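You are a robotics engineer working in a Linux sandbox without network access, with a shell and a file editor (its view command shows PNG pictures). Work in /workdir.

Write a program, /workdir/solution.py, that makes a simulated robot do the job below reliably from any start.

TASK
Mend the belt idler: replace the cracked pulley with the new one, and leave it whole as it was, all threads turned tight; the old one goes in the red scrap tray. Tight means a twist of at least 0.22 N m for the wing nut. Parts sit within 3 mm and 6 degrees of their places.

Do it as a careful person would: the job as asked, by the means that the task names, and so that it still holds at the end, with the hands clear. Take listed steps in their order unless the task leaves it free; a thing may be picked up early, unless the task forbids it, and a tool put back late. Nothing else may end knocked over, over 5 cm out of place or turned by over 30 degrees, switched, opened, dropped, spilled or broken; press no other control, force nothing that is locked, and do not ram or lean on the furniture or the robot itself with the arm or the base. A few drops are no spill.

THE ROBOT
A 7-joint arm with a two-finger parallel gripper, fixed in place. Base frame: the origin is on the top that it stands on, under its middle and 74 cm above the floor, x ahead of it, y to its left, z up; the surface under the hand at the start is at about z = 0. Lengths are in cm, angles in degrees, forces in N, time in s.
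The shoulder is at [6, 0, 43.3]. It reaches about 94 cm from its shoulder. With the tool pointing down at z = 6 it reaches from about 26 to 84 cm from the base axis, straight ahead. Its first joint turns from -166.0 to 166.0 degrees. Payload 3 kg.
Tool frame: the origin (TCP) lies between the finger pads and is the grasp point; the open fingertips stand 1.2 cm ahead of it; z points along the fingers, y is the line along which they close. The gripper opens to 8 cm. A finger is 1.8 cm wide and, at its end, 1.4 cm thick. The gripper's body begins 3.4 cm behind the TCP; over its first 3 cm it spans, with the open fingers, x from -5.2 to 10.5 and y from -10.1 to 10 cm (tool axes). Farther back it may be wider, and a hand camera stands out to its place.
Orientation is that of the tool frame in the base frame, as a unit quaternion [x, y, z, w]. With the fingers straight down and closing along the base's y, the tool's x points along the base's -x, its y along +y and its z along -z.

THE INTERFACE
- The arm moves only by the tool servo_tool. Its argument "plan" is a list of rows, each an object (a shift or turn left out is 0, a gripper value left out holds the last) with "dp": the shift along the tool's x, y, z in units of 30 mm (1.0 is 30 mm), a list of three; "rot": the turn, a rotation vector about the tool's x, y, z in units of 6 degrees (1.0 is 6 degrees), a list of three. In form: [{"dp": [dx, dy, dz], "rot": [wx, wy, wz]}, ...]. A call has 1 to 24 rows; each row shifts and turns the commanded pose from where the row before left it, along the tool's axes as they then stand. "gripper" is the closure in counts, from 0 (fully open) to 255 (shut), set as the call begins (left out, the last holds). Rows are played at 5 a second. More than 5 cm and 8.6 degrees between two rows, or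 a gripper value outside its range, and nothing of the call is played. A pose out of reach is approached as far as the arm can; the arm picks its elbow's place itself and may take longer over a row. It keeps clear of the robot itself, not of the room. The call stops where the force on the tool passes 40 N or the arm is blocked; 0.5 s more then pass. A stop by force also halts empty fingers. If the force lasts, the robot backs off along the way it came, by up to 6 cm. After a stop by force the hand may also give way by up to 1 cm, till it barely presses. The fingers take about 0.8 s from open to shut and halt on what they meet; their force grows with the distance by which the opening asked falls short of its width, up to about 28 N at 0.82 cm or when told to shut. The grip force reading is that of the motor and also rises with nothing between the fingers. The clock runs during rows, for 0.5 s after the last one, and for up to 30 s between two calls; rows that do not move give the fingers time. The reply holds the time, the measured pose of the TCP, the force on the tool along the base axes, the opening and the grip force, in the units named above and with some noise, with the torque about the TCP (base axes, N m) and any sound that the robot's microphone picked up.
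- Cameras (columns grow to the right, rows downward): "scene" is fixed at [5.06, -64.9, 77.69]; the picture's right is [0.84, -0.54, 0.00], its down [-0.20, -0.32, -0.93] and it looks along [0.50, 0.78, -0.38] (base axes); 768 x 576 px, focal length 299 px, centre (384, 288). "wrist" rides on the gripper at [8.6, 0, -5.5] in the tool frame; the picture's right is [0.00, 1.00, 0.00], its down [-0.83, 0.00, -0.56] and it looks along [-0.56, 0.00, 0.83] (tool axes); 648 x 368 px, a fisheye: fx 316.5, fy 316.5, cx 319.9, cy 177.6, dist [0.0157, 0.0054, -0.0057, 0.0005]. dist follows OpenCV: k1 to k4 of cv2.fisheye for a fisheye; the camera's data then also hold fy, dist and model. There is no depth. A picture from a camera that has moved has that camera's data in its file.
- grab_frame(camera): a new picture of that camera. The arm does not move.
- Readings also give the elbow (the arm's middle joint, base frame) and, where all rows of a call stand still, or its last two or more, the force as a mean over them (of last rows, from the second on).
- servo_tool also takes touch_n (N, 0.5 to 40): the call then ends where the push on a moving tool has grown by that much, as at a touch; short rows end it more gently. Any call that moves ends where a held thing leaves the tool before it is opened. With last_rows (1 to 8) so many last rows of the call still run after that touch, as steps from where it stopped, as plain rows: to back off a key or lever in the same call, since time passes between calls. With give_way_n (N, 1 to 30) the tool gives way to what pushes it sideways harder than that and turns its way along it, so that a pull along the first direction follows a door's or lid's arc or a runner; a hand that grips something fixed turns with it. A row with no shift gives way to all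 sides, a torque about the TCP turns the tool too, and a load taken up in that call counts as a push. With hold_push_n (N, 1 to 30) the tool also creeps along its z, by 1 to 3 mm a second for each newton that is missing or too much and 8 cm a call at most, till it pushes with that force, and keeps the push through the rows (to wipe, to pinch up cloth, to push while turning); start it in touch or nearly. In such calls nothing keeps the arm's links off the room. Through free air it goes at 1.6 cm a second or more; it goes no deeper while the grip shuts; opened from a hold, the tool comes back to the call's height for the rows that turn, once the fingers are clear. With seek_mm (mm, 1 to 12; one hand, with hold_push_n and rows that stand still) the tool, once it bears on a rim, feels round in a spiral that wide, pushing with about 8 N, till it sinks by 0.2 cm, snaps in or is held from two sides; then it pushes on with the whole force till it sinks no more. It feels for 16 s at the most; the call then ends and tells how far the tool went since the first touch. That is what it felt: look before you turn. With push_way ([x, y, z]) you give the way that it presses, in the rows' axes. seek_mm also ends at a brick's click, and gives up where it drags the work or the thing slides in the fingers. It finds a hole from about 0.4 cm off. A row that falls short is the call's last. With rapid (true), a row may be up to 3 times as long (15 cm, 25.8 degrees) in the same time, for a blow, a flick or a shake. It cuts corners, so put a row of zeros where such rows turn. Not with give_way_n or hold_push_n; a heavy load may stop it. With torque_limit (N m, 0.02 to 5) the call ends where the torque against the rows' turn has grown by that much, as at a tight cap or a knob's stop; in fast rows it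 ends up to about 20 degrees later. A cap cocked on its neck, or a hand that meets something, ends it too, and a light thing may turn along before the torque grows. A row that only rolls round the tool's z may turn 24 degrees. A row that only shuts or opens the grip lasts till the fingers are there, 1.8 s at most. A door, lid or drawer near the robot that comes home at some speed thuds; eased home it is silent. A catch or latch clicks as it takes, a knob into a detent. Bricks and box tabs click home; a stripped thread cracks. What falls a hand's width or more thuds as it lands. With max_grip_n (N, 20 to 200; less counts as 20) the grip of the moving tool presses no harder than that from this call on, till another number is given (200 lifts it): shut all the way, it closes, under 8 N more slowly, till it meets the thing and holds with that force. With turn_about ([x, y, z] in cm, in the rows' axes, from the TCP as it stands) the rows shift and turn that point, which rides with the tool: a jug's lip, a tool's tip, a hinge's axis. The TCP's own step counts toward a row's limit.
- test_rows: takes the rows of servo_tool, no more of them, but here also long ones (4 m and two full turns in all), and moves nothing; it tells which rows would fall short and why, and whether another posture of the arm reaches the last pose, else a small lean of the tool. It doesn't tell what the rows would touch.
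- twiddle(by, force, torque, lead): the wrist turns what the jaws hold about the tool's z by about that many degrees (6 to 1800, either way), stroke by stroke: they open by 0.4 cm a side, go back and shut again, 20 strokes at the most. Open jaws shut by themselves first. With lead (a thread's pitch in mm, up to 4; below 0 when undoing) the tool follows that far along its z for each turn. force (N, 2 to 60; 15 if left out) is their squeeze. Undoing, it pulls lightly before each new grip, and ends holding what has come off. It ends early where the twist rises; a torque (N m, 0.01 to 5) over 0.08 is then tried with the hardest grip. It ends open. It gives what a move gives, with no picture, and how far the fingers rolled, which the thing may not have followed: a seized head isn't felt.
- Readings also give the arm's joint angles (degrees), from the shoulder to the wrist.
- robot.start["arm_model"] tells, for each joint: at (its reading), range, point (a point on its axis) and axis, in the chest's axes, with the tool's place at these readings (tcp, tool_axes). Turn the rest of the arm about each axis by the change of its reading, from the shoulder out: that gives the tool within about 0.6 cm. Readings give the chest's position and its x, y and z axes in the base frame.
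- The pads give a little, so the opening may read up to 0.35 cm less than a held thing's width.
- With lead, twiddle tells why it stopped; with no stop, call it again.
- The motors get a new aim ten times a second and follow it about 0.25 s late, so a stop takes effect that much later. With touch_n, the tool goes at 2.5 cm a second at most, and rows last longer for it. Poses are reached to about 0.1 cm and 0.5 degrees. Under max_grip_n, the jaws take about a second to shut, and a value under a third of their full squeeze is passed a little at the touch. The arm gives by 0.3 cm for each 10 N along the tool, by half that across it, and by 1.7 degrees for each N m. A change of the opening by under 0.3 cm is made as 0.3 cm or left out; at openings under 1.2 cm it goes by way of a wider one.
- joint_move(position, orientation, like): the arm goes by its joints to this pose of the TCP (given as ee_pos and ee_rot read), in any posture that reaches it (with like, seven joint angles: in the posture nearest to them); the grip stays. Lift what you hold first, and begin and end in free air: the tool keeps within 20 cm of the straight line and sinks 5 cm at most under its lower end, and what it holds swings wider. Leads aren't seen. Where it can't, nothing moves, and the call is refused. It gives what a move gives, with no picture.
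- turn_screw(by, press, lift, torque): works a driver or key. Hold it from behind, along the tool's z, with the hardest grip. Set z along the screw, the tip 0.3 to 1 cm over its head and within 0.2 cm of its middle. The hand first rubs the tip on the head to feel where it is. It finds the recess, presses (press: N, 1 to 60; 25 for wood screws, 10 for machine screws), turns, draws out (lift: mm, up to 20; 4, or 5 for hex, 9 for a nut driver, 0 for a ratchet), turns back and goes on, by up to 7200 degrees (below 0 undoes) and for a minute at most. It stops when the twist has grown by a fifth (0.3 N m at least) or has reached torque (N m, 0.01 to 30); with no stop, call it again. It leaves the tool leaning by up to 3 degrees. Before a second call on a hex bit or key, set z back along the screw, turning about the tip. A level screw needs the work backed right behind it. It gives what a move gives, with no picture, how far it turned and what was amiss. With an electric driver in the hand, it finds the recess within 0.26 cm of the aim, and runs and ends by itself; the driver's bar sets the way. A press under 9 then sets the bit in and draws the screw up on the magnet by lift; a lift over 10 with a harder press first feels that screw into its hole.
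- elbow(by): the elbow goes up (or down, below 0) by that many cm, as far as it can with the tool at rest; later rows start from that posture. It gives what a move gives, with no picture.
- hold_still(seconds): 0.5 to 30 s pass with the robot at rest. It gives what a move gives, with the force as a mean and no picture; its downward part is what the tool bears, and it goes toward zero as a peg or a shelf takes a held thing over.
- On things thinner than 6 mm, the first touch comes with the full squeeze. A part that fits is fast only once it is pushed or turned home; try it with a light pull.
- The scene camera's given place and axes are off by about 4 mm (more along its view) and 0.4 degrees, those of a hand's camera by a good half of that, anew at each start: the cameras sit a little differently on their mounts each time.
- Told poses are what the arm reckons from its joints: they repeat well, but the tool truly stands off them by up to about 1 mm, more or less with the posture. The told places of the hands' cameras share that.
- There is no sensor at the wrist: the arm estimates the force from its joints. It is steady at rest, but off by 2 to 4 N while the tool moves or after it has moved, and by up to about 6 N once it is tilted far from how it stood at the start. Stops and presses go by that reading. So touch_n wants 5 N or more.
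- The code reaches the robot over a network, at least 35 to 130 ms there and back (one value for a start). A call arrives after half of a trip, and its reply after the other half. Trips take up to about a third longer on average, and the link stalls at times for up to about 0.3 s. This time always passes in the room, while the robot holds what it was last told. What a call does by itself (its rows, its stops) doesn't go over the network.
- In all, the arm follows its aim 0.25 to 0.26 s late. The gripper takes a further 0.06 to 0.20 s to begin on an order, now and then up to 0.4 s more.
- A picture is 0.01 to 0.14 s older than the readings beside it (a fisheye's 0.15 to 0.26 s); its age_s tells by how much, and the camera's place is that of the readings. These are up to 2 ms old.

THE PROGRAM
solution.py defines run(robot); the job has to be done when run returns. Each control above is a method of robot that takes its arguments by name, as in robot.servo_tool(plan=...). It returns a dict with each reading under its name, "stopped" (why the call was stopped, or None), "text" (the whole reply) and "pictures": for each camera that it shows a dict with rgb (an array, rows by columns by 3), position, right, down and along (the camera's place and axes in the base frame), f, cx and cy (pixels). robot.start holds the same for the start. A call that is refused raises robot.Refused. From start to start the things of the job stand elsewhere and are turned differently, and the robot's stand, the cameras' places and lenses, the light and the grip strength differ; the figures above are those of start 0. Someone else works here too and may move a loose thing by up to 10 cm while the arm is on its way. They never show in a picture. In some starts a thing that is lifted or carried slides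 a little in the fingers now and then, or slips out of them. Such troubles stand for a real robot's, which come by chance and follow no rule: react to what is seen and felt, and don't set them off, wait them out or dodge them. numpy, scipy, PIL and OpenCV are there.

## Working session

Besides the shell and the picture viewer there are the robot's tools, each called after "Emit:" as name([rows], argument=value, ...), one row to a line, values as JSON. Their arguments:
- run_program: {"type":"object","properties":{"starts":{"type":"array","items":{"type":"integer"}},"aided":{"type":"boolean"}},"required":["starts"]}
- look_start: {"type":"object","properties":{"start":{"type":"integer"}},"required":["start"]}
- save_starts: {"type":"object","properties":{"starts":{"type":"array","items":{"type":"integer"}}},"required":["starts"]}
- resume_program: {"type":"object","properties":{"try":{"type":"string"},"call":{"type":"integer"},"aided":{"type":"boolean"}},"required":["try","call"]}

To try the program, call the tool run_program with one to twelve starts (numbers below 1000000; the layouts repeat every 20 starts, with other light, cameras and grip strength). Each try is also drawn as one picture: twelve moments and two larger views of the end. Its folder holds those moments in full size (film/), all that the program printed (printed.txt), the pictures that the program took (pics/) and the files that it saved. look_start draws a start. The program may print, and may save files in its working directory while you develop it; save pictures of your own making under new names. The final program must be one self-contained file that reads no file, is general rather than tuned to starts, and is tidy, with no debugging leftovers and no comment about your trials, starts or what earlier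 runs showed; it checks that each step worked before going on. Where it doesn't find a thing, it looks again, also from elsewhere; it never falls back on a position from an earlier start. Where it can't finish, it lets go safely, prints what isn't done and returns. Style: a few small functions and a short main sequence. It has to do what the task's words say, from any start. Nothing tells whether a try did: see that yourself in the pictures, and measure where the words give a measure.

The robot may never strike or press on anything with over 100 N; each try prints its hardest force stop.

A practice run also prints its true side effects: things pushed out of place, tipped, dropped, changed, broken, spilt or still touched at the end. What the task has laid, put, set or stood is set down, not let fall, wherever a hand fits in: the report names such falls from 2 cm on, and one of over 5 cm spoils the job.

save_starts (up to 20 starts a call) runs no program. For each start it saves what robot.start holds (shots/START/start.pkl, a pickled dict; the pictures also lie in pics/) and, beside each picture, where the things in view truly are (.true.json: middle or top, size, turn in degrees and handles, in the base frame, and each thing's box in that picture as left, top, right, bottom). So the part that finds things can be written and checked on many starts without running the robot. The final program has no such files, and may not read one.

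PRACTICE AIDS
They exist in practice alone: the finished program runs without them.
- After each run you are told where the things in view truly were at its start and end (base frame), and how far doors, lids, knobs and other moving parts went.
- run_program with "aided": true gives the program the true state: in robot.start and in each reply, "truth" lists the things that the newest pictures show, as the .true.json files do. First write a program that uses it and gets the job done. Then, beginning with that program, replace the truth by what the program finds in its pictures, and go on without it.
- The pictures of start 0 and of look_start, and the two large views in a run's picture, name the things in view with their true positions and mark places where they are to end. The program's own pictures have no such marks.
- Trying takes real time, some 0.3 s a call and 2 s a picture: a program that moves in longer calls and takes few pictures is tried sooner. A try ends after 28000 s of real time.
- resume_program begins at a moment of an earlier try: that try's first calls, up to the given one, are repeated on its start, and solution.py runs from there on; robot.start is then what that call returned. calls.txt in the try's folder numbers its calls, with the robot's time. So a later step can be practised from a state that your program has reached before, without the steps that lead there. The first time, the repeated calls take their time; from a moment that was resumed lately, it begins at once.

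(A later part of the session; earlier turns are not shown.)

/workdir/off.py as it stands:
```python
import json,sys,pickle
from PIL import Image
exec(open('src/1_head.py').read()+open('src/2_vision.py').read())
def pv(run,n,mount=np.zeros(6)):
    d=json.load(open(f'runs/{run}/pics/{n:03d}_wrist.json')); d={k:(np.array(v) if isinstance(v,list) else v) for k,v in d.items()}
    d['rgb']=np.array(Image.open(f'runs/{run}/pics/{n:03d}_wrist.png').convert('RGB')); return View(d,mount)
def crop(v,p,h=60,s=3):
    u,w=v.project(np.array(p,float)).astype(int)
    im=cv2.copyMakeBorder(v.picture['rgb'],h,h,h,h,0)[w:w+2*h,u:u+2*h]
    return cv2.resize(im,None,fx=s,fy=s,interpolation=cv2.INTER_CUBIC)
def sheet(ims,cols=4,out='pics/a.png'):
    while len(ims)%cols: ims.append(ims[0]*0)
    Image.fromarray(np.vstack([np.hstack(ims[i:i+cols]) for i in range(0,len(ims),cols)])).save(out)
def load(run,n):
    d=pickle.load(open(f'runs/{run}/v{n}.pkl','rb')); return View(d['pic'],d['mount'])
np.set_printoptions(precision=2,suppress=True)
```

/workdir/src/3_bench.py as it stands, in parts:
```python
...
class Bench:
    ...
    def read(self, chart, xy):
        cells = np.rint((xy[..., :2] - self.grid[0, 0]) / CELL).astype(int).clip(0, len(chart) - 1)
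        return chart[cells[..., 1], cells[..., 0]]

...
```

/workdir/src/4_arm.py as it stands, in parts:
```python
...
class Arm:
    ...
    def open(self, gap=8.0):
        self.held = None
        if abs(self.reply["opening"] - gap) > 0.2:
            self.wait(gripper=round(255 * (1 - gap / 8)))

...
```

```bash
cd /workdir && for s in 902 913; do echo == $s; grep -n "!!\|best_pose\|^ *\. servo\|= find" runs/074_start$s/log.txt | awk '/DROP/{c++} {a[NR]=$0; if(/DROP/) last=NR} END{for(i=last;i<=last+34&&i<=NR;i++) print a[i]}' | cut -c1-175; done
```

```text
== 902
82: !! DROP wing nut [ 47.42 -18.8    8.98]
83: !! set_down Slip the wing nut slipped out of the fingers
85: = best_pose(wing nut,([45.32, -21.35, 0.0]),5.80,((0,0,0.00))) -> [45.32, -21.35, 1.4, 45.0, 0.0]
92:  = best_pose(wing nut,([47.94, -20.69, 0.15]),5.80,((177.36,-20,-12))) -> [47.94, -20.69, 1.55, 45.0, -15.0]
93:  . servo {'touch_n': 7} t 248.4 [47.96, -20.65, 2.89] F [-0.2, -0.4, 2.2] T 0.06 op 5.8 j3 4.7  ['stopped in row 19: the force on the tool changed by as much ']
94:  . servo {'touch_n': 7} t 249.6 [47.99, -20.69, 2.89] F [0.0, -0.4, 2.3] T 0.11 op 5.8 j3 4.7  ['stopped in row 3: the force on the tool changed by as much a']
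101:= find -> ([48.25, -21.25, 0.0],v17)
104: = best_pose(wing nut,([48.25, -21.25, 0.0]),5.80,((0,0,0.00))) -> [48.25, -21.25, 1.4, -135.0, 15.0]
106: . servo {'touch_n': 7} t 275.1 [48.12, -21.18, 2.82] F [-0.2, -0.9, 2.3] T 0.04 op 5.8 j3 -28.2  ['stopped in row 15: the force on the tool changed by as much ']
107: . servo {'touch_n': 7} t 276.2 [48.15, -21.19, 2.81] F [0.5, -1.2, 2.3] T 0.01 op 5.8 j3 -28.3  ['stopped in row 3: the force on the tool changed by as much a']
108: !! pick_up Trouble something is in the way of the wing nut
110: = best_pose(wing nut,([48.25, -21.25, 0.0]),5.80,((0,0,0.00))) -> [48.25, -21.25, 1.4, -105.0, 15.0]
127:= find -> ([48.27, -21.18, 0.0],v20)
130: = best_pose(wing nut,([48.27, -21.18, 0.0]),5.80,((0,0,0.00))) -> [48.27, -21.18, 1.4, 75.0, -15.0]
132: . servo {'touch_n': 7} t 308.0 [47.85, -22.61, 3.06] F [0.4, 0.1, 1.6] T -0.16 op 5.8 j3 10.1  ['stopped in row 14: the force on the tool changed by as much ']
133: . servo {'touch_n': 7} t 309.1 [47.81, -22.64, 3.04] F [0.9, -0.7, 2.5] T -0.09 op 5.8 j3 10.4  ['stopped in row 3: the force on the tool changed by as much a']
134: !! pick_up Trouble something is in the way of the wing nut
136: = best_pose(wing nut,([48.27, -21.18, 0.0]),5.80,((0,0,0.00))) -> [48.27, -21.18, 1.4, 75.0, 0.0]
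143:  = best_pose(wing nut,([47.78, -20.65, 0.15]),5.80,((179.02,-20,-12))) -> [47.78, -20.65, 1.55, -135.0, 30.0]
144:  . servo {'touch_n': 7} t 335.0 [47.71, -20.67, 2.7] F [-0.4, -2.2, 1.3] T 0.01 op 5.8 j3 -24.5  ['stopped in row 21: the force on the tool changed by as much ']
145:  . servo {'touch_n': 7} t 336.1 [47.75, -20.65, 2.72] F [0.8, -1.8, 2.2] T 0.04 op 5.8 j3 -24.4  ['stopped in row 2: the force on the tool changed by as much a']
152:= find -> ([48.48, -21.17, 0.0],v23)
155: = best_pose(wing nut,([48.48, -21.17, 0.0]),5.80,((0,0,0.00))) -> [48.48, -21.17, 1.4, 105.0, -15.0]
157: . servo {'touch_n': 7} t 359.6 [47.69, -19.59, 3.22] F [-0.3, -1.6, 1.8] T -0.14 op 5.8 j3 12.5  ['stopped in row 14: the force on the tool changed by as much ']
158: . servo {'touch_n': 7} t 360.8 [47.66, -19.6, 3.21] F [0.5, -1.7, 0.9] T -0.02 op 5.8 j3 12.7  ['stopped in row 3: the force on the tool changed by as much a']
159: !! pick_up Trouble something is in the way of the wing nut
161: = best_pose(wing nut,([48.48, -21.17, 0.0]),5.80,((0,0,0.00))) -> [48.48, -21.17, 1.4, -75.0, 15.0]
179:= find -> ([48.27, -21.22, 0.0],v26)
182: = best_pose(wing nut,([48.27, -21.22, 0.0]),5.80,((0,0,0.00))) -> [48.27, -21.22, 1.4, 45.0, 0.0]
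184: !! pick_up Trouble the wing nut has moved
186: = best_pose(wing nut,([48.27, -21.22, 0.0]),5.80,((0,0,0.00))) -> [48.27, -21.22, 1.4, 45.0, 0.0]
193:  = best_pose(wing nut,([47.98, -20.65, 0.15]),5.80,((535.23,-20,-12))) -> [47.98, -20.65, 1.55, 45.0, 0.0]
194:  . servo {'touch_n': 7} t 405.1 [47.95, -20.71, 3.05] F [-0.1, 0.0, 1.2] T -0.17 op 5.8 j3 -1.7  ['stopped in row 19: the force on the tool changed by as much ']
195:  . servo {'touch_n': 7} t 406.3 [47.97, -20.71, 3.03] F [-0.3, 0.0, 0.8] T -0.08 op 5.8 j3 -0.9  ['stopped in row 3: the force on the tool changed by as much a']
203:= find -> ([48.27, -21.2, 0.0],v29)
== 913
232: !! DROP wing nut [55.79 29.82 11.2 ]
233: !! put_on_stud Slip the wing nut slipped out of the fingers
240:= find -> ([55.8, 29.58, 1.8],v37)
243: = best_pose(wing nut,([55.8, 29.58, 1.8]),5.80,((0,0,0.00))) -> [55.8, 29.58, 3.2, -75.0, 0.0]
245: . servo {'touch_n': 7} t 598.6 [55.87, 29.57, 5.07] F [0.9, 0.9, 0.1] T 0.02 op 5.79 j3 -31.8  ['stopped in row 13: the force on the tool changed by as much ']
246: . servo {'touch_n': 7} t 599.7 [55.85, 29.54, 5.08] F [1.7, 0.6, 1.6] T 0.14 op 5.79 j3 -31.8  ['stopped in row 3: the force on the tool changed by as much a']
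247: !! pick_up Trouble something is in the way of the wing nut
249: = best_pose(wing nut,([55.8, 29.58, 1.8]),5.80,((0,0,0.00))) -> [55.8, 29.58, 3.2, 105.0, 0.0]
267:= find -> ([55.8, 29.57, 1.8],v40)
270: = best_pose(wing nut,([55.8, 29.57, 1.8]),5.80,((0,0,0.00))) -> [55.8, 29.57, 3.2, 105.0, -15.0]
272: !! pick_up Trouble the wing nut has moved
274: = best_pose(wing nut,([55.8, 29.57, 1.8]),5.80,((0,0,0.00))) -> [55.8, 29.57, 3.2, 105.0, -15.0]
292:= find -> ([55.79, 29.58, 1.8],v43)
295: = best_pose(wing nut,([55.79, 29.58, 1.8]),5.80,((0,0,0.00))) -> [55.79, 29.58, 3.2, -75.0, 15.0]
297: . servo {'touch_n': 7} t 654.6 [55.85, 29.71, 4.8] F [1.5, 3.4, 0.9] T -0.13 op 5.76 j3 -19.6  ['stopped in row 14: the force on the tool changed by as much ']
298: . servo {'touch_n': 7} t 655.8 [55.9, 29.66, 4.72] F [0.7, 3.6, 0.5] T -0.26 op 5.76 j3 -19.5  ['stopped in row 3: the force on the tool changed by as much a']
299: !! pick_up Trouble something is in the way of the wing nut
301: = best_pose(wing nut,([55.79, 29.58, 1.8]),5.80,((0,0,0.00))) -> [55.79, 29.58, 3.2, -75.0, -15.0]
315:= find -> ([55.82, 29.53, 1.8],v45)
318: = best_pose(wing nut,([55.82, 29.53, 1.8]),5.80,((0,0,0.00))) -> [55.82, 29.53, 3.2, -75.0, -15.0]
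320: . servo {'touch_n': 7} t 677.6 [55.81, 29.52, 4.93] F [-0.6, 0.7, 0.4] T -0.04 op 5.79 j3 -26.6  ['stopped in row 13: the force on the tool changed by as much ']
321: . servo {'touch_n': 7} t 678.7 [55.82, 29.53, 4.92] F [-0.3, 0.7, 0.9] T -0.02 op 5.79 j3 -26.6  ['stopped in row 3: the force on the tool changed by as much a']
322: !! pick_up Trouble something is in the way of the wing nut
324: = best_pose(wing nut,([55.82, 29.53, 1.8]),5.80,((0,0,0.00))) -> [55.82, 29.53, 3.2, 105.0, 15.0]
342:= find -> ([55.83, 29.59, 1.8],v48)
345: = best_pose(wing nut,([55.83, 29.59, 1.8]),5.80,((0,0,0.00))) -> [55.83, 29.59, 3.2, 75.0, 15.0]
347: !! pick_up Trouble the wing nut has moved
349: = best_pose(wing nut,([55.83, 29.59, 1.8]),5.80,((0,0,0.00))) -> [55.83, 29.59, 3.2, 75.0, 15.0]
367:= find -> ([55.81, 29.56, 1.8],v51)
370: = best_pose(wing nut,([55.81, 29.56, 1.8]),5.80,((0,0,0.00))) -> [55.81, 29.56, 3.2, -32.0, 15.0]
372: . servo {'touch_n': 7} t 729.4 [55.73, 29.59, 7.3] F [-0.2, 0.7, 1.7] T -0.02 op 5.82 j3 2.1  ['stopped in row 12: the force on the tool changed by as much ']
373: . servo {'touch_n': 7} t 730.5 [55.74, 29.61, 7.31] F [-0.6, 0.6, 1.4] T -0.12 op 5.82 j3 2.5  ['stopped in row 3: the force on the tool changed by as much a']
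374: !! pick_up Trouble something is in the way of the wing nut
376: = best_pose(wing nut,([55.81, 29.56, 1.8]),5.80,((0,0,0.00))) -> [55.81, 29.56, 3.2, 75.0, 0.0]
394:= find -> ([55.81, 29.58, 1.8],v54)
```

```bash
cd /workdir && for s in 903 916 918; do echo == $s; grep -n "!!\|askew\|^ *\. servo\|= find" runs/074_start$s/log.txt | awk '{a[NR]=$0; if(/DROP/) last=NR} END{for(i=last;i<=last+26&&i<=NR;i++) print a[i]}' | cut -c1-175; done
```

```text
== 903
108: !! DROP collar [21.56 51.31 10.9 ]
109: !! set_down Slip the collar slipped out of the fingers
117:  = search_askew(v20,collar,[23.98, 54.21, 1.8],14) -> (0.69,[22.48, 54.21, 1.2],0,90)
119:  . servo {'gripper': 255} t 324.1 [22.73, 54.57, 3.3] F [3.5, 8.3, -1.2] T 0.19 op 0.0 j3 1.3  []
127:  = search_askew(v21,collar,[21.6, 51.33],14) -> (0.68,[25.8, 57.63, 1.2],70,90)
129:  . servo {'touch_n': 7} t 356.1 [25.72, 57.57, 3.07] F [0.1, -0.3, -0.6] T 0.09 op 4.95 j3 3.6  ['stopped in row 19: the force on the tool changed by as much ']
130:  . servo {'touch_n': 7} t 357.2 [25.74, 57.62, 3.06] F [0.1, -0.8, -0.6] T 0.19 op 4.95 j3 3.8  ['stopped in row 2: the force on the tool changed by as much a']
134: = search_askew(v22,collar,[23.98, 54.21, 1.8],20) -> (0.88,[24.48, 56.31, 1.2],90,90)
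143:  = search_askew(v23,collar,[24.48, 56.31, 1.2],3) -> (0.58,[23.48, 54.41, 1.2],70,90)
147: = search_askew(v24,collar,[23.98, 54.21, 1.8],20) -> (0.88,[24.48, 56.31, 1.2],90,90)
151: = search_askew(v25,collar,[23.98, 54.21, 1.8],20) -> (0.86,[24.48, 56.21, 1.2],90,90)
155: = search_askew(v26,collar,[23.98, 54.21, 1.8],20) -> (0.86,[23.88, 57.21, 1.2],70,90)
159: = search_askew(v27,collar,[23.98, 54.21, 1.8],20) -> (0.86,[23.88, 57.01, 1.2],70,90)
163: = search_askew(v28,collar,[23.98, 54.21, 1.8],20) -> (0.31,[29.34, 43.45, -0.74],-43.20,66.39)
167: = search_askew(v29,collar,[23.98, 54.21, 1.8],20) -> (0.25,[10.39, 73.5, 2.09],102.31,34.41)
171: = search_askew(v30,collar,[23.98, 54.21, 1.8],20) -> (0.84,[25.78, 56.61, 1.2],100,90)
175: = search_askew(v31,collar,[23.98, 54.21, 1.8],20) -> (0.86,[25.58, 56.51, 1.2],100,90)
179: = search_askew(v32,collar,[23.98, 54.21, 1.8],20) -> (0.21,[32.45, 39.49, 7.47],-111.98,82.77)
183: = search_askew(v33,collar,[23.98, 54.21, 1.8],20) -> (0.18,[40.38, 68.21, 1.2],0,90)
187: = search_askew(v34,collar,[23.98, 54.21, 1.8],20) -> (0.25,[17.61, 54.33, 2.06],-27.56,28.15)
189: !! find Lost the collar is not to be seen
197:  = search_askew(v35,collar,[25.8, 57.63, 0.1],14) -> (0.68,[23.4, 54.73, 1.2],110,90)
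199:  . servo {'touch_n': 7} t 487.1 [23.43, 54.68, 3.23] F [-0.4, -0.2, 0.4] T 0.17 op 4.95 j3 -25.7  ['stopped in row 23: the force on the tool changed by as much ']
200:  . servo {'gripper': 255} t 492.2 [23.41, 54.7, 3.22] F [0.0, -0.2, -1.0] T 0.11 op 0.0 j3 -25.7  []
208:  = search_askew(v36,collar,[21.6, 51.33],14) -> (0.77,[37.7, 59.7, -0.95],137.37,41.02)
210:  . servo {'gripper': 255} t 523.1 [37.65, 59.68, 1.66] F [-0.3, 0.9, 2.9] T 0.05 op 0.31 j3 -24.5  []
215: = search_askew(v37,collar,[25.8, 57.63, 0.1],20) -> (0.81,[35.4, 59.13, 1.2],70,90)
== 916
122: !! DROP new pulley [41.79 -9.67  8.37]
123: !! put_on_stud Slip the new pulley slipped out of the fingers
133:  = search_askew(v24,new pulley,[45.09, -11.76, 1.8],14) -> (0.50,[58.35, -25.54, 4.37],120.56,147.99)
140:  = search_askew(v25,new pulley,[54.81, -18.01],14) -> (0.00,[0.0, 0.0, -1.25],0.00,0.00)
144: = search_askew(v26,new pulley,[45.09, -11.76, 1.8],20) -> (0.43,[50.57, -18.17, 5.21],-137.94,75.48)
147: = search_askew(v27,new pulley,[45.09, -11.76, 1.8],20) -> (0.38,[64.32, 2.18, 2.75],-160.58,24.30)
150: = search_askew(v28,new pulley,[45.09, -11.76, 1.8],20) -> (0.46,[51.71, -11.24, 7.31],-156.75,84.67)
153: = search_askew(v29,new pulley,[45.09, -11.76, 1.8],20) -> (0.52,[50.8, -11.66, 1.52],19.45,38.26)
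156: = search_askew(v30,new pulley,[45.09, -11.76, 1.8],20) -> (0.33,[59.63, -31.13, 0.47],20.20,41.20)
159: = search_askew(v31,new pulley,[45.09, -11.76, 1.8],20) -> (0.42,[56.14, -0.97, 0.97],46.78,36.15)
162: = search_askew(v32,new pulley,[45.09, -11.76, 1.8],20) -> (0.52,[51.42, 4.03, 6.13],-125.75,63.12)
165: = search_askew(v33,new pulley,[45.09, -11.76, 1.8],20) -> (0.39,[63.63, -1.34, 2.14],71.01,64.59)
168: = search_askew(v34,new pulley,[45.09, -11.76, 1.8],20) -> (0.51,[51.4, 3.4, 2.24],-137.81,59.47)
171: = search_askew(v35,new pulley,[45.09, -11.76, 1.8],20) -> (0.13,[0.0, 0.0, -1.25],0.00,0.00)
174: = search_askew(v36,new pulley,[45.09, -11.76, 1.8],20) -> (0.00,[0.0, 0.0, -1.25],0.00,0.00)
177: = search_askew(v37,new pulley,[45.09, -11.76, 1.8],20) -> (0.42,[53.8, -4.24, 3.76],45.34,27.32)
180: = search_askew(v38,new pulley,[45.09, -11.76, 1.8],20) -> (0.19,[0.0, 0.0, -1.25],0.00,0.00)
183: = search_askew(v39,new pulley,[45.09, -11.76, 1.8],20) -> (0.28,[50.01, -8.89, 0.57],90.71,42.47)
186: = search_askew(v40,new pulley,[45.09, -11.76, 1.8],20) -> (0.51,[65.01, 4.26, 1.9],-104.77,61.23)
188: !! find Lost the new pulley is not to be seen
195:  = search_askew(v41,new pulley,[45.09, -11.76, 1.8],14) -> (0.65,[50.23, 0.27, 1.54],-178.99,58.46)
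197:  . servo {'touch_n': 7} t 491.7 [50.28, 0.23, 2.08] F [-0.1, -0.7, 3.2] T 0.16 op 7.99 j3 22.6  ['stopped in row 20: the force on the tool changed by as much ']
198:  . servo {'touch_n': 7} t 493.1 [50.23, 0.28, 2.09] F [1.4, -0.4, 1.8] T 0.12 op 7.99 j3 23.2  ['stopped in row 1: the force on the tool changed by as much a']
205:  = search_askew(v42,new pulley,[54.81, -18.01],14) -> (-0.00,[0.0, 0.0, -1.25],0.00,0.00)
209: = search_askew(v43,new pulley,[45.09, -11.76, 1.8],20) -> (0.47,[52.56, -10.81, -0.58],-150.75,72.37)
212: = search_askew(v44,new pulley,[45.09, -11.76, 1.8],20) -> (0.39,[63.44, 1.84, 3.3],-40.02,18.65)
215: = search_askew(v45,new pulley,[45.09, -11.76, 1.8],20) -> (0.40,[64.87, 2.26, 0.09],7.58,38.12)
== 918
161: !! DROP collar [57.42 24.51 10.91]
162: !! set_down Slip the collar slipped out of the fingers
165: . servo {} t 427.1 [59.1, 21.13, 12.53] F [1.3, 0.9, -0.7] T 0.0 op 7.95 j3 -30.0  ['heard: thud, thud']
171:  = search_askew(v23,collar,[59.21, 21.17, 1.8],14) -> (0.29,[54.74, 13.38, -0.42],162.16,23.82)
179:  = search_askew(v24,collar,[56.51, 26.02],14) -> (0.30,[55.77, 12.58, -0.89],-113.37,22.58)
184: = search_askew(v25,collar,[59.21, 21.17, 1.8],20) -> (0.25,[52.82, 31.91, -0.67],94.62,73.89)
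188: = search_askew(v26,collar,[59.21, 21.17, 1.8],20) -> (0.33,[54.96, 12.66, -0.81],72.52,58.67)
192: = search_askew(v27,collar,[59.21, 21.17, 1.8],20) -> (0.28,[78.41, 29.77, 1.2],150,90)
196: = search_askew(v28,collar,[59.21, 21.17, 1.8],20) -> (0.28,[68.91, 13.57, 1.2],90,90)
200: = search_askew(v29,collar,[59.21, 21.17, 1.8],20) -> (0.28,[49.51, 18.17, 1.2],50,90)
204: = search_askew(v30,collar,[59.21, 21.17, 1.8],20) -> (0.28,[58.91, 19.77, 1.2],130,90)
208: = search_askew(v31,collar,[59.21, 21.17, 1.8],20) -> (0.28,[50.43, 26.85, -0.71],87.53,65.74)
212: = search_askew(v32,collar,[59.21, 21.17, 1.8],20) -> (0.31,[49.55, 27.54, 3.53],94.63,80.64)
216: = search_askew(v33,collar,[59.21, 21.17, 1.8],20) -> (0.24,[49.34, 28.18, 1.77],-101.54,42.43)
220: = search_askew(v34,collar,[59.21, 21.17, 1.8],20) -> (0.29,[54.01, 11.87, 1.2],140,90)
224: = search_askew(v35,collar,[59.21, 21.17, 1.8],20) -> (0.17,[76.81, 14.57, 1.2],130,90)
228: = search_askew(v36,collar,[59.21, 21.17, 1.8],20) -> (0.23,[55.86, 11.58, 3.47],165.94,67.82)
232: = search_askew(v37,collar,[59.21, 21.17, 1.8],20) -> (0.00,[0.0, 0.0, -0.6],0.00,0.00)
236: = search_askew(v38,collar,[59.21, 21.17, 1.8],20) -> (0.30,[48.35, 29.07, 3.45],-118.09,47.19)
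240: = search_askew(v39,collar,[59.21, 21.17, 1.8],20) -> (0.18,[53.41, 36.47, 1.2],100,90)
242: !! find Lost the collar is not to be seen
251:  = search_askew(v40,collar,[59.21, 21.17, 1.8],14) -> (0.28,[55.41, 12.47, 1.2],120,90)
259:  = search_askew(v41,collar,[56.51, 26.02],14) -> (0.31,[55.81, 12.53, -1.02],-112.14,21.10)
263: = search_askew(v42,collar,[59.21, 21.17, 1.8],20) -> (0.25,[53.37, 30.68, 3.69],92.88,74.23)
267: = search_askew(v43,collar,[59.21, 21.17, 1.8],20) -> (0.28,[43.11, 37.17, 1.2],170,90)
271: = search_askew(v44,collar,[59.21, 21.17, 1.8],20) -> (0.28,[78.31, 29.77, 1.2],150,90)
275: = search_askew(v45,collar,[59.21, 21.17, 1.8],20) -> (0.28,[68.91, 13.67, 1.2],90,90)
```

```bash
cd /workdir && python - <<'E'
exec(open('off.py').read())
L=[('902',17,(47.7,-20.8,1)),('902',20,(47.7,-20.8,1)),('902',23,(47.7,-20.8,1)),('913',37,(55.8,29.6,3)),
('913',40,(55.8,29.6,3)),('903',20,(23,55,3)),('903',21,(23,55,3)),('903',23,(23,55,3)),
('903',36,(35.4,59,1.2)),('916',24,(48.3,.8,2.6)),('916',26,(48.3,.8,2.6)),('916',27,(48.3,.8,2.6)),('916',28,(48.3,.8,2.6)),('916',29,(48.3,.8,2.6)),('916',32,(48.3,.8,2.6)),('916',41,(48.3,.8,2.6))]
ims=[]
for r,n,p in L:
    v=load('074_start'+r,n)
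    try: im=crop(v,p,90,2); assert im.shape==(360,360,3)
    except Exception: im=np.zeros((360,360,3),np.uint8)
    cv2.putText(im,f'{r} v{n}',(4,16),0,.5,(255,255,0)); ims.append(im)
sheet(ims,4,'a1.png')
E
grep -n "!!\|askew\|^ *\. servo\|= find" runs/074_start903/log.txt | awk -F: '$1>214' | cut -c1-150 | head -20
```

```text
215: = search_askew(v37,collar,[25.8, 57.63, 0.1],20) -> (0.81,[35.4, 59.13, 1.2],70,90)
223:  = search_askew(v38,collar,[35.4, 59.13, 1.2],3) -> (0.63,[35.3, 59.13, 1.2],70,90)
227: = search_askew(v39,collar,[25.8, 57.63, 0.1],20) -> (0.84,[35.5, 59.23, 1.2],70,90)
231: = search_askew(v40,collar,[25.8, 57.63, 0.1],20) -> (0.83,[35.4, 59.13, 1.2],70,90)
235: = search_askew(v41,collar,[25.8, 57.63, 0.1],20) -> (0.28,[36.0, 56.53, 1.2],40,90)
239: = search_askew(v42,collar,[25.8, 57.63, 0.1],20) -> (0.88,[35.2, 59.43, 1.2],150,90)
243: = search_askew(v43,collar,[25.8, 57.63, 0.1],20) -> (0.87,[35.0, 59.43, 1.2],150,90)
247: = search_askew(v44,collar,[25.8, 57.63, 0.1],20) -> (0.36,[11.79, 70.84, 8.0],-70.99,54.14)
251: = search_askew(v45,collar,[25.8, 57.63, 0.1],20) -> (0.27,[28.82, 43.31, 1.58],122.60,85.19)
255: = search_askew(v46,collar,[25.8, 57.63, 0.1],20) -> (0.66,[34.8, 58.73, 1.2],40,90)
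259: = search_askew(v47,collar,[25.8, 57.63, 0.1],20) -> (0.53,[34.37, 38.35, 6.83],107.87,29.16)
263: = search_askew(v48,collar,[25.8, 57.63, 0.1],20) -> (0.18,[41.1, 68.63, 1.2],0,90)
267: = search_askew(v49,collar,[25.8, 57.63, 0.1],20) -> (0.29,[11.9, 44.53, 1.2],40,90)
269: !! find Lost the collar is not to be seen
```

View /workdir/a1.png

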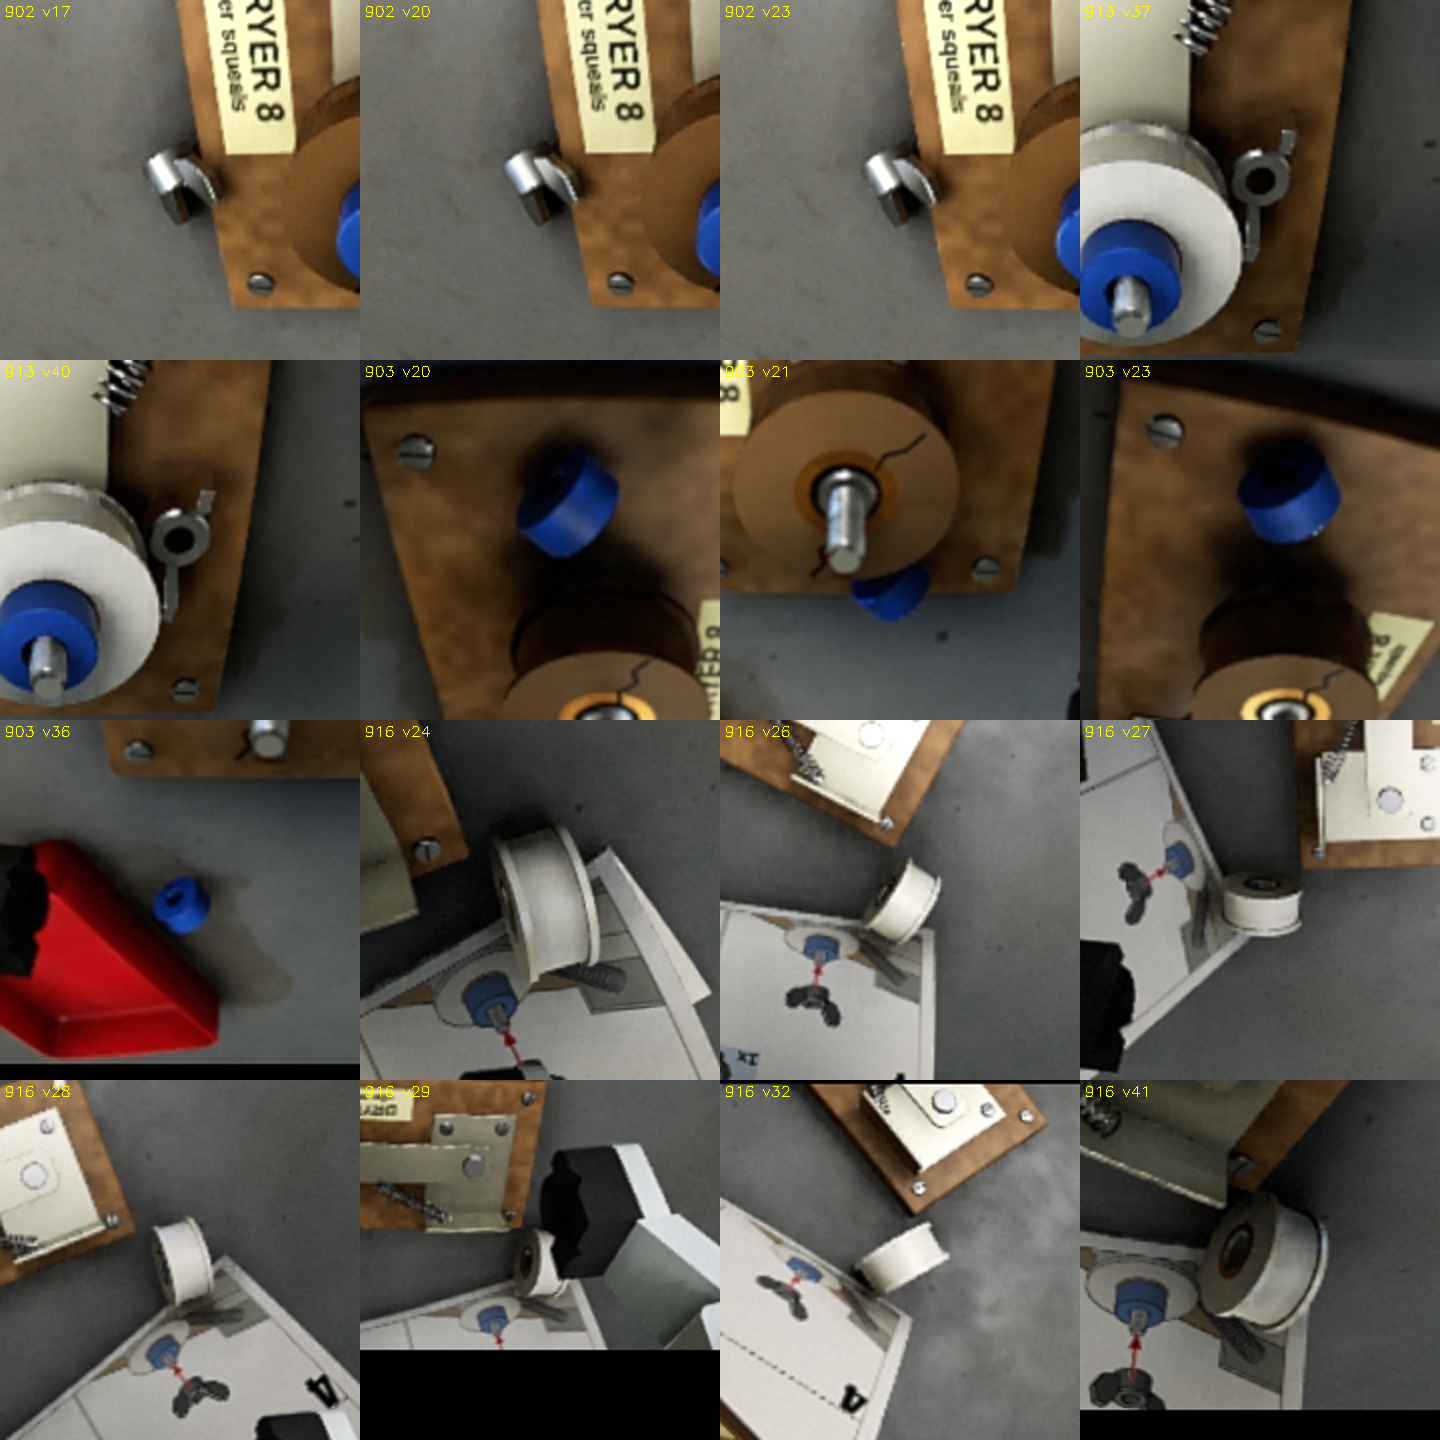

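```bash
cd /workdir && cat mk.sh && bash mk.sh && wc -l solution.py && awk 'length>120' solution.py | head && cat src/1_head.py src/2_vision.py
```

```text
#!/bin/bash
cd /workdir; cat src/*.py > solution.py; [ "$1" = dev ] && cat dev.py >> solution.py; [ -n "$2" ] && cat $2 >> solution.py; python3 -c "import ast;ast.parse(open('solution.py').read())"; wc -l solution.py
1208 solution.py
1208 solution.py
"""Mend the belt idler: swap the cracked pulley for the new one and do the wing nut up again.

Lengths are in cm and angles in degrees, in the base frame unless a name says otherwise.
A pose is (x, y, z, yaw, tilt). The yaw is the heading in which the hand's camera looks; the
jaws close across that heading. A positive tilt raises the camera, so that it looks down more.
"""
from contextlib import suppress
from dataclasses import dataclass
from itertools import product

import cv2
import numpy as np
from scipy import ndimage
from scipy.optimize import least_squares, minimize
from scipy.spatial.transform import Rotation as Rot


@dataclass(frozen=True)
class Part:
    """A round part with a flat top and a bore."""
    name: str
    radius: float
    core: float  # radius of the dark middle of its top
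    height: float
    hold: float  # height of the TCP above its foot in a grip
    seat: float  # height of its foot on the stud
    gap: float  # opening of the jaws that passes over it
    channel: int = 2  # the colour in which its middle stands out best


NUT = Part("wing nut", 0.78, 0.43, 1.1, 1.4, 7.2, 5.8)
COLLAR = Part("collar", 1.2, 0.47, 1.2, 1.4, 6.0, 5.0)
OLD = Part("cracked pulley", 2.7, 0.8, 2.5, 2.0, 3.4, 8.0, channel=0)
NEW = Part("new pulley", 2.7, 1.17, 2.5, 2.0, 3.4, 8.0)
WING = np.array([(0.82, 1.38), (1.36, 2.27), (1.95, 2.3), (2.17, 1.49), (1.66, 0.61), (0.82, 0.39)])  # radius, height
RESTS = ((90, 17), (90, -17), (117, 0))  # tilt and roll of a nut that has fallen over

STUD_TIP = 8.35
THREAD_START = 7.95  # height of the nut's foot where the thread takes it
PITCH = 0.125
TWIST = 0.55  # N m; well over the 0.22 asked for, since the reading is rough
BOARD_TOP, TRAY_FLOOR, TRAY_RIM = 1.8, 0.4, 3.5
AXIS = np.array([6.0, 0.0])  # of the arm's first joint
EASY = (26, 76)  # distances from that axis at which the upright hand can turn freely
FOLDED = 38  # a raised hand that comes nearer to that axis puts the elbow out behind the robot
MAST = np.array([-17.0, 17.5])  # stands on the robot's base plate
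PAST_MAST = [(30, -55, 88, 125, 50, 70, 60), (135, -10, 45, 125, 0, 65, -45), (135, -25, 45, 55, 0, 0, -45),
             (135, -25, -75, 55, 0, 0, -45), (60, -10, 0, 125, 0, 65, -45)]  # joint angles
CAMERA = np.array([8.6, 0.0, -5.5])  # in the tool frame
SURE = 0.5  # likeness from which a part counts as seen
CELL = 0.5  # of the map of the bench
HOVER, FLIGHT = 12.5, 33  # heights of the TCP: for a close look, and clear of everything


class Trouble(Exception):
    """A step has not worked."""


class Stuck(Exception):
    """Going on might do harm."""


class Lost(Trouble):
    """A search of the whole table has not found a part."""


class Slip(Trouble):
    def __init__(self, part):
        super().__init__(f"the {part.name} slipped out of the fingers")
        self.part = part


# ---------------------------------------------------------------- geometry

def unit(angle):
    return np.stack([np.cos(np.radians(angle)), np.sin(np.radians(angle))], -1)


def at(xy, z):
    xy = np.asarray(xy, float)[..., :2]
    return np.concatenate([xy, np.broadcast_to(z, xy.shape[:-1])[..., None]], -1)


def local(xy, origin, angle):
    """The coordinates of points in a frame with this origin and heading."""
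    d = np.asarray(xy)[..., :2] - origin[:2]
    return d @ unit(angle), d @ unit(angle + 90)


def square(centre, half, step):
    ticks = np.arange(-round(half / step), round(half / step) + 1) * step
    return np.stack(np.meshgrid(ticks, ticks), -1) + np.asarray(centre)[:2]


def ring(radius, count=24):
    return at(radius * unit(np.arange(count) * 360 / count), 0)


def box(x, y, left, right, half_width):
    return (x > left) & (x < right) & (abs(y) < half_width)


def apart(a, b):
    return np.linalg.norm(np.asarray(a)[..., :2] - np.asarray(b)[..., :2], axis=-1)


def azimuth(xy, origin=AXIS):
    return np.degrees(np.arctan2(xy[..., 1] - origin[1], xy[..., 0] - origin[0]))


def within(xy, near, far):
    """The point, moved along its radius from the robot until its distance is within these bounds."""
    return AXIS + np.clip(apart(xy, AXIS), near, far)[..., None] * unit(azimuth(xy))


def nearest(angle, target, period=360):
    """The angle, changed by whole periods to lie nearest to the target."""
    return target + (angle - target + period / 2) % period - period / 2


def facing(yaw, tilt):
    return Rot.from_euler("ZY", [yaw, 180 + tilt], degrees=True)


def slanted(slant):
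    """The turn about a level axis that has this rotation vector, in radians."""
    return Rot.from_rotvec([*slant, 0])


def line(start, end, step, turn=7.5):
    """Poses from start to end, no farther apart than the step and the turn."""
    change = np.asarray(end) - start
    count = max(np.linalg.norm(change[:3]) / step, np.linalg.norm(change[3:]) / turn, 1)
    return np.linspace(start, end, int(np.ceil(count)) + 1)


def climb(score, start, step):
    """The nearest maximum of a score."""
    simplex = np.vstack([start, start + step * np.eye(len(start))])
    return minimize(lambda x: -score(x), start, method="Nelder-Mead",
                    options=dict(initial_simplex=simplex, xatol=0.002, fatol=1e-4)).x


# ---------------------------------------------------------------- pictures

def sample(image, pixels):
    flat = np.asarray(pixels).reshape(-1, 2).T[::-1]
    layers = [ndimage.map_coordinates(layer, flat, order=1, mode="nearest") for layer in np.moveaxis(image, -1, 0)]
    return np.stack(layers, -1).reshape(*pixels.shape[:-1], -1)


class View:
    """A picture of the hand camera; `mount` corrects the camera's shift and turn on the hand."""

    def __init__(self, picture, mount=np.zeros(6)):
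        self.picture = picture
        self.remount(mount)
        self.log = np.log(cv2.GaussianBlur(picture["rgb"].astype(np.float32), (0, 0), 0.8) + 8)
        cast = (self.log - self.log[..., 1:2])[:240, 100:550].reshape(-1, 3)
        grey = cast[abs(cast).max(1) < 0.35]
        self.log -= np.median(grey, 0) if len(grey) > 0.2 * len(cast) else 0
        gx, gy = (cv2.Sobel(self.log, cv2.CV_32F, *order, scale=1 / 8) for order in ((1, 0), (0, 1)))
        xx, yy, xy = (gx * gx).mean(2), (gy * gy).mean(2), (gx * gy).mean(2)
        self.edges = np.dstack([xx - yy, 2 * xy]) / (xx + yy + 0.04 ** 2)[..., None]

    def remount(self, mount):
        axes = np.array([self.picture[key] for key in ("right", "down", "along")]).T
        self.position = self.picture["position"] + axes @ mount[:3]
        self.axes = axes @ Rot.from_rotvec(mount[3:], degrees=True).as_matrix()
        return self

    def project(self, points):
        x, y, z = np.moveaxis((points - self.position) @ self.axes, -1, 0)
        r, p = np.hypot(x, y) + 1e-9, self.picture
        theta = np.arctan2(r, z)
        bent = theta * np.polyval([*p["dist"][::-1], 1], theta ** 2) / r
        return np.stack([p["cx"] + p["f"] * bent * x, p["cy"] + p["fy"] * bent * y], -1)

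    def shows(self, points):
        """Whether points lie in the picture and clear of the open fingers."""
        u, v = np.moveaxis(self.project(points), -1, 0)
        return (abs(u - 324) < 290) & (v > 2) & ((v < 245) | (abs(u - 324) < 95) & (v < 365))

    def colour(self, points):
        """Logarithms of red, green and blue."""
        return sample(self.log, self.project(points))

    def edge_fit(self, points, tangents):
        """From -1 to 1: how well the picture has edges through the points along the tangents."""
        pixels = self.project(points)
        du, dv = np.moveaxis(self.project(points + 0.01 * tangents) - pixels, -1, 0)
        edges = sample(self.edges, pixels)
        return (edges[..., 0] * (dv * dv - du * du) - edges[..., 1] * 2 * du * dv) / (du * du + dv * dv + 1e-12)


def ramp(value, low, high):
    return np.clip((value - low) / (high - low), 0, 1)


def redness(log):
    return ramp(log[..., 0] - log[..., 1] - abs(log[..., 1] - log[..., 2]), 0.25, 0.45)


def brownness(log):
    warmth = log[..., 0] - log[..., 2]
    return ramp(warmth, 0.25, 0.55) * ramp(log[..., 0] - log[..., 1] - 0.2 * warmth, 0, 0.07) * (1 - redness(log))


def blueness(log):
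    return ramp(log[..., 2] - log[..., 0], 0.15, 0.4) * ramp(log[..., 1] - log[..., 0], -0.1, 0.1)


def greyness(log):
    return ramp(np.ptp(log, axis=-1), 0.6, 0.3)


TINTS = {NUT: greyness, COLLAR: blueness, OLD: brownness, NEW: greyness}


def match_shape(view, centre, height, tint, shape, turns, half=60, step=0.4):
    """Best place and heading of a flat shape, which tells where the tint is (1) and is not (-1)."""
    grid, patch = square(centre, half, step), square((0, 0), 50 * step, step)
    seen = view.shows(at(grid, height))
    image = ((2 * tint(view.colour(at(grid, height))) - 1) * seen).astype(np.float32)
    best = (-1, None, None)
    for angle in turns:
        kernel = shape(*local(patch, np.zeros(2), angle)).astype(np.float32)
        kernel /= 2 * np.where(kernel > 0, kernel[kernel > 0].sum(), -kernel[kernel < 0].sum())
        scores = cv2.filter2D(image, -1, kernel, borderType=cv2.BORDER_CONSTANT)
        peak = np.unravel_index(scores.argmax(), scores.shape)
        best = max(best, (scores[peak], grid[peak], angle), key=lambda found: found[0])
    return best


def board_shape(x, y):
    """The wooden board with its steel arm and bracket; the stud is the origin."""
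    steel = box(x, y, -14, -3, 1.5) | box(x, y - 0.5, -14, -8, 4)
    return 2 * (box(x, y, -16, 7, 6) & ~steel) - 1 * box(x, y, -17.5, 8.5, 7.5)


def tray_shape(x, y):
    """The tray, whatever lies in its middle."""
    return 2 * box(x, y, -8.4, 8.4, 6.9) - 1 * box(x, y, -4, 4, 3) - 1 * box(x, y, -10, 10, 8.5)


def edge_shape(x, y):
    """The collar as it stands on its edge; x is its axis."""
    return 2 * box(x, y, -0.75, 0.75, 1.2) - 1 * box(x, y, -1.5, 1.5, 1.9)


def core_contrast(view, part, tops, circle):
    """From -1 to 1: how well the picture has the part's dark middle at each of these points."""
    tops = np.asarray(tops)[..., None, :]
    pixel = 1.2 * np.linalg.norm(tops - view.position, axis=-1, keepdims=True) / view.picture["f"]
    inside, outside = (view.colour(tops + (part.core + side * pixel) * circle) for side in (-1, 1))
    return np.tanh((outside - inside)[..., part.channel] / 0.4).mean(-1)


def likeness(view, part, tops, hollow=True, slant=(0, 0)):
    """Up to 1: how well the picture has the part's top about each of these points."""
    around, circle = np.asarray(tops)[..., None, :], slanted(slant).apply(ring(1))
    outline = view.edge_fit(around + part.radius * circle, np.roll(circle, len(circle) // 4, 0)).mean(-1)
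    tint = TINTS[part](view.colour(around + (part.radius + part.core) / 2 * circle)).mean(-1)
    if not hollow:
        return outline * ramp(tint, 0.2, 0.7)
    return (core_contrast(view, part, tops, circle) + outline) / 2 * (0.4 + 0.6 * ramp(tint, 0.2, 0.7))


def search(view, part, centre, half, floor, allowed=lambda xy: True):
    """The likeness and place of the best match for a part that stands on this floor near the centre."""
    step, top = part.core / 3, floor + part.height
    grid = square(centre, half, step)
    shade = view.colour(at(grid, top))[..., part.channel]
    radii = np.linalg.norm(square((0, 0), 5, 1), axis=-1)
    outside, inside = abs(radii - 4) < 0.7, abs(radii - 2.2) < 0.7
    dark = cv2.filter2D(shade, -1, outside / outside.sum() - inside / inside.sum())
    spots = (dark == ndimage.maximum_filter(dark, 3)) & view.shows(at(grid, top)) & allowed(grid)
    spots = grid[spots][np.argsort(-dark[spots])[:300]]
    places = at((spots[:, None] + square((0, 0), 2 * step, step / 2).reshape(-1, 2)).reshape(-1, 2), top)
    if not len(places):
        return 0, None
    scores = likeness(view, part, places)
    best = climb(lambda xy: core_contrast(view, part, at(xy, top), ring(1, 48)), places[scores.argmax(), :2], step / 4)
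    return scores.max(), at(best, floor)


def dark_ovals(view, part, centre, half):
    """Outlines of dark patches that may be the part's middle, as points on a level plane."""
    grid = at(square(centre, half, part.core / 10), part.height + 1)
    shade = view.colour(grid)[..., part.channel]
    for level in np.arange(shade.min(), shade.max(), 0.2):
        for outline in cv2.findContours(np.uint8(shade < level), cv2.RETR_LIST, cv2.CHAIN_APPROX_NONE)[0]:
            if 30 < len(outline) < 100 and cv2.contourArea(outline) > 0.9 * cv2.contourArea(cv2.convexHull(outline)):
                yield grid[outline[:, 0, 1], outline[:, 0, 0]]


def search_askew(view, part, centre, half):
    """The best match for a round part at any height and slant: likeness, middle, heading of its axis, and tilt."""
    def misfit(x, rays):
        axis, top = slanted(x[3:]).apply([0, 0, 1]), x[:3] - view.position
        return np.linalg.norm(rays * (top @ axis / (rays @ axis))[:, None] - top, axis=1) - part.core

    def score(x):
        return likeness(view, part, x[:3], slant=x[3:]) * (-0.5 < x[2] < STUD_TIP) * view.shows(x[:3])

    fits = [least_squares(misfit, np.r_[oval.mean(0), 0.5 * unit(angle)], args=[oval - view.position], max_nfev=12).x
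            for oval in dark_ovals(view, part, centre, half) for angle in (0, 120, 240)]
    x = max([np.zeros(5), *(climb(score, x, 0.05) for x in sorted(fits, key=score)[-5:])], key=score)
    axis = slanted(x[3:]).apply([0, 0, 1])
    axis *= np.sign((view.position - x[:3]) @ axis)
    if part is COLLAR:
        fit, middle, turn = match_shape(view, centre, part.radius, blueness, edge_shape, range(0, 180, 10), half, 0.1)
        if fit > score(x):
            return fit, at(middle, part.radius), turn, 90
    return score(x), x[:3] - part.height / 2 * axis, *np.degrees([np.arctan2(axis[1], axis[0]), np.arccos(axis[2])])


def wing_outline(heading, tilt=0, roll=0, faces=(1,)):
    """Points on the edges of the nut's wings, from the top of its hub, and the tangents there."""
    turn = Rot.from_euler("ZYZ", [heading, tilt, 90 + roll], degrees=True)
    corners = np.array([turn.apply([(side * radius, 0.17 * face, height - NUT.height) for radius, height in WING])
                        for side in (-1, 1) for face in faces])
    sides = np.diff(corners, axis=1)
    points = [corners[:, :-1] + share * sides for share in (0.2, 0.4, 0.6, 0.8)]
    return np.reshape(points, (-1, 3)), np.reshape([sides] * 4, (-1, 3))


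def wing_fit(view, top, *attitude):
    points, tangents = wing_outline(*attitude)
    return view.edge_fit(top + points, tangents).mean()


def wings(view, foot, tilt=0):
    """How well the picture has the wings of a nut whose hub stands at this point, and their heading."""
    top = foot + (0, 0, 0 if tilt else NUT.height)
    return max((wing_fit(view, top, heading - 90, tilt, 0, (-1, 1)), heading) for heading in range(0, 180, 3))


def upturned(view, foot, least=0.1):
    """Whether the wings hang down from the hub that stands at this point."""
    return wings(view, foot, 180)[0] > max(wings(view, foot)[0], least)


def search_upturned(view, centre, half, floor):
    """The best match for a nut that stands on its wings: likeness, place, heading across the wings, and tilt."""
    score, hub = search(view, NUT, centre, half, floor + WING[:, 1].max() - NUT.height)
    if hub is None or not upturned(view, hub, 0.2):
        return 0, None, None, 180
    return score, at(hub, floor), wings(view, hub, 180)[1] + 90, 180


def search_fallen(view, centre, half, floor, bonus=lambda xy: 0):
    """The best match for a nut on its side: likeness, place, heading from its hub to its wings, and tilt."""
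    top = floor + NUT.radius
    sight = at(centre, top) - view.position
    step = np.linalg.norm(sight) / view.picture["f"]
    grid, reach = at(square(centre, half + 2.5, step), top), int(4 / step)
    fits = [np.float32(view.edge_fit(grid, at(unit(angle), 0)) * view.shows(grid)) for angle in (0, 45)]
    matches, bonuses = [], bonus(grid)
    for heading, rest in product(range(0, 360, 8), RESTS):
        points, tangents = (v[:, :2] - v[:, 2:] * sight[:2] / sight[2] for v in wing_outline(heading, *rest))
        kernel = np.zeros((2 * reach + 1, 2 * reach + 1, 2))
        np.add.at(kernel, tuple(np.rint(reach + points / step).astype(int).T[::-1]),
                  unit(2 * np.degrees(np.arctan2(tangents[:, 1], tangents[:, 0]))))
        scores = bonuses + sum(cv2.filter2D(fit, -1, kernel[..., i] / len(points), borderType=cv2.BORDER_CONSTANT)
                               for i, fit in enumerate(fits))
        matches.append((scores.max(), *grid.reshape(-1, 3)[scores.argmax(), :2], heading / 10, rest))
    found = []
    for _, *start, rest in sorted(matches)[-6:]:
        x = climb(lambda x: wing_fit(view, at(x, top), 10 * x[2], *rest), np.array(start), 0.15)
        found.append((wing_fit(view, at(x, top), 10 * x[2], *rest) + bonus(x), at(x, floor), 10 * x[2], rest[0]))
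    return max(found, key=lambda match: match[0])
```

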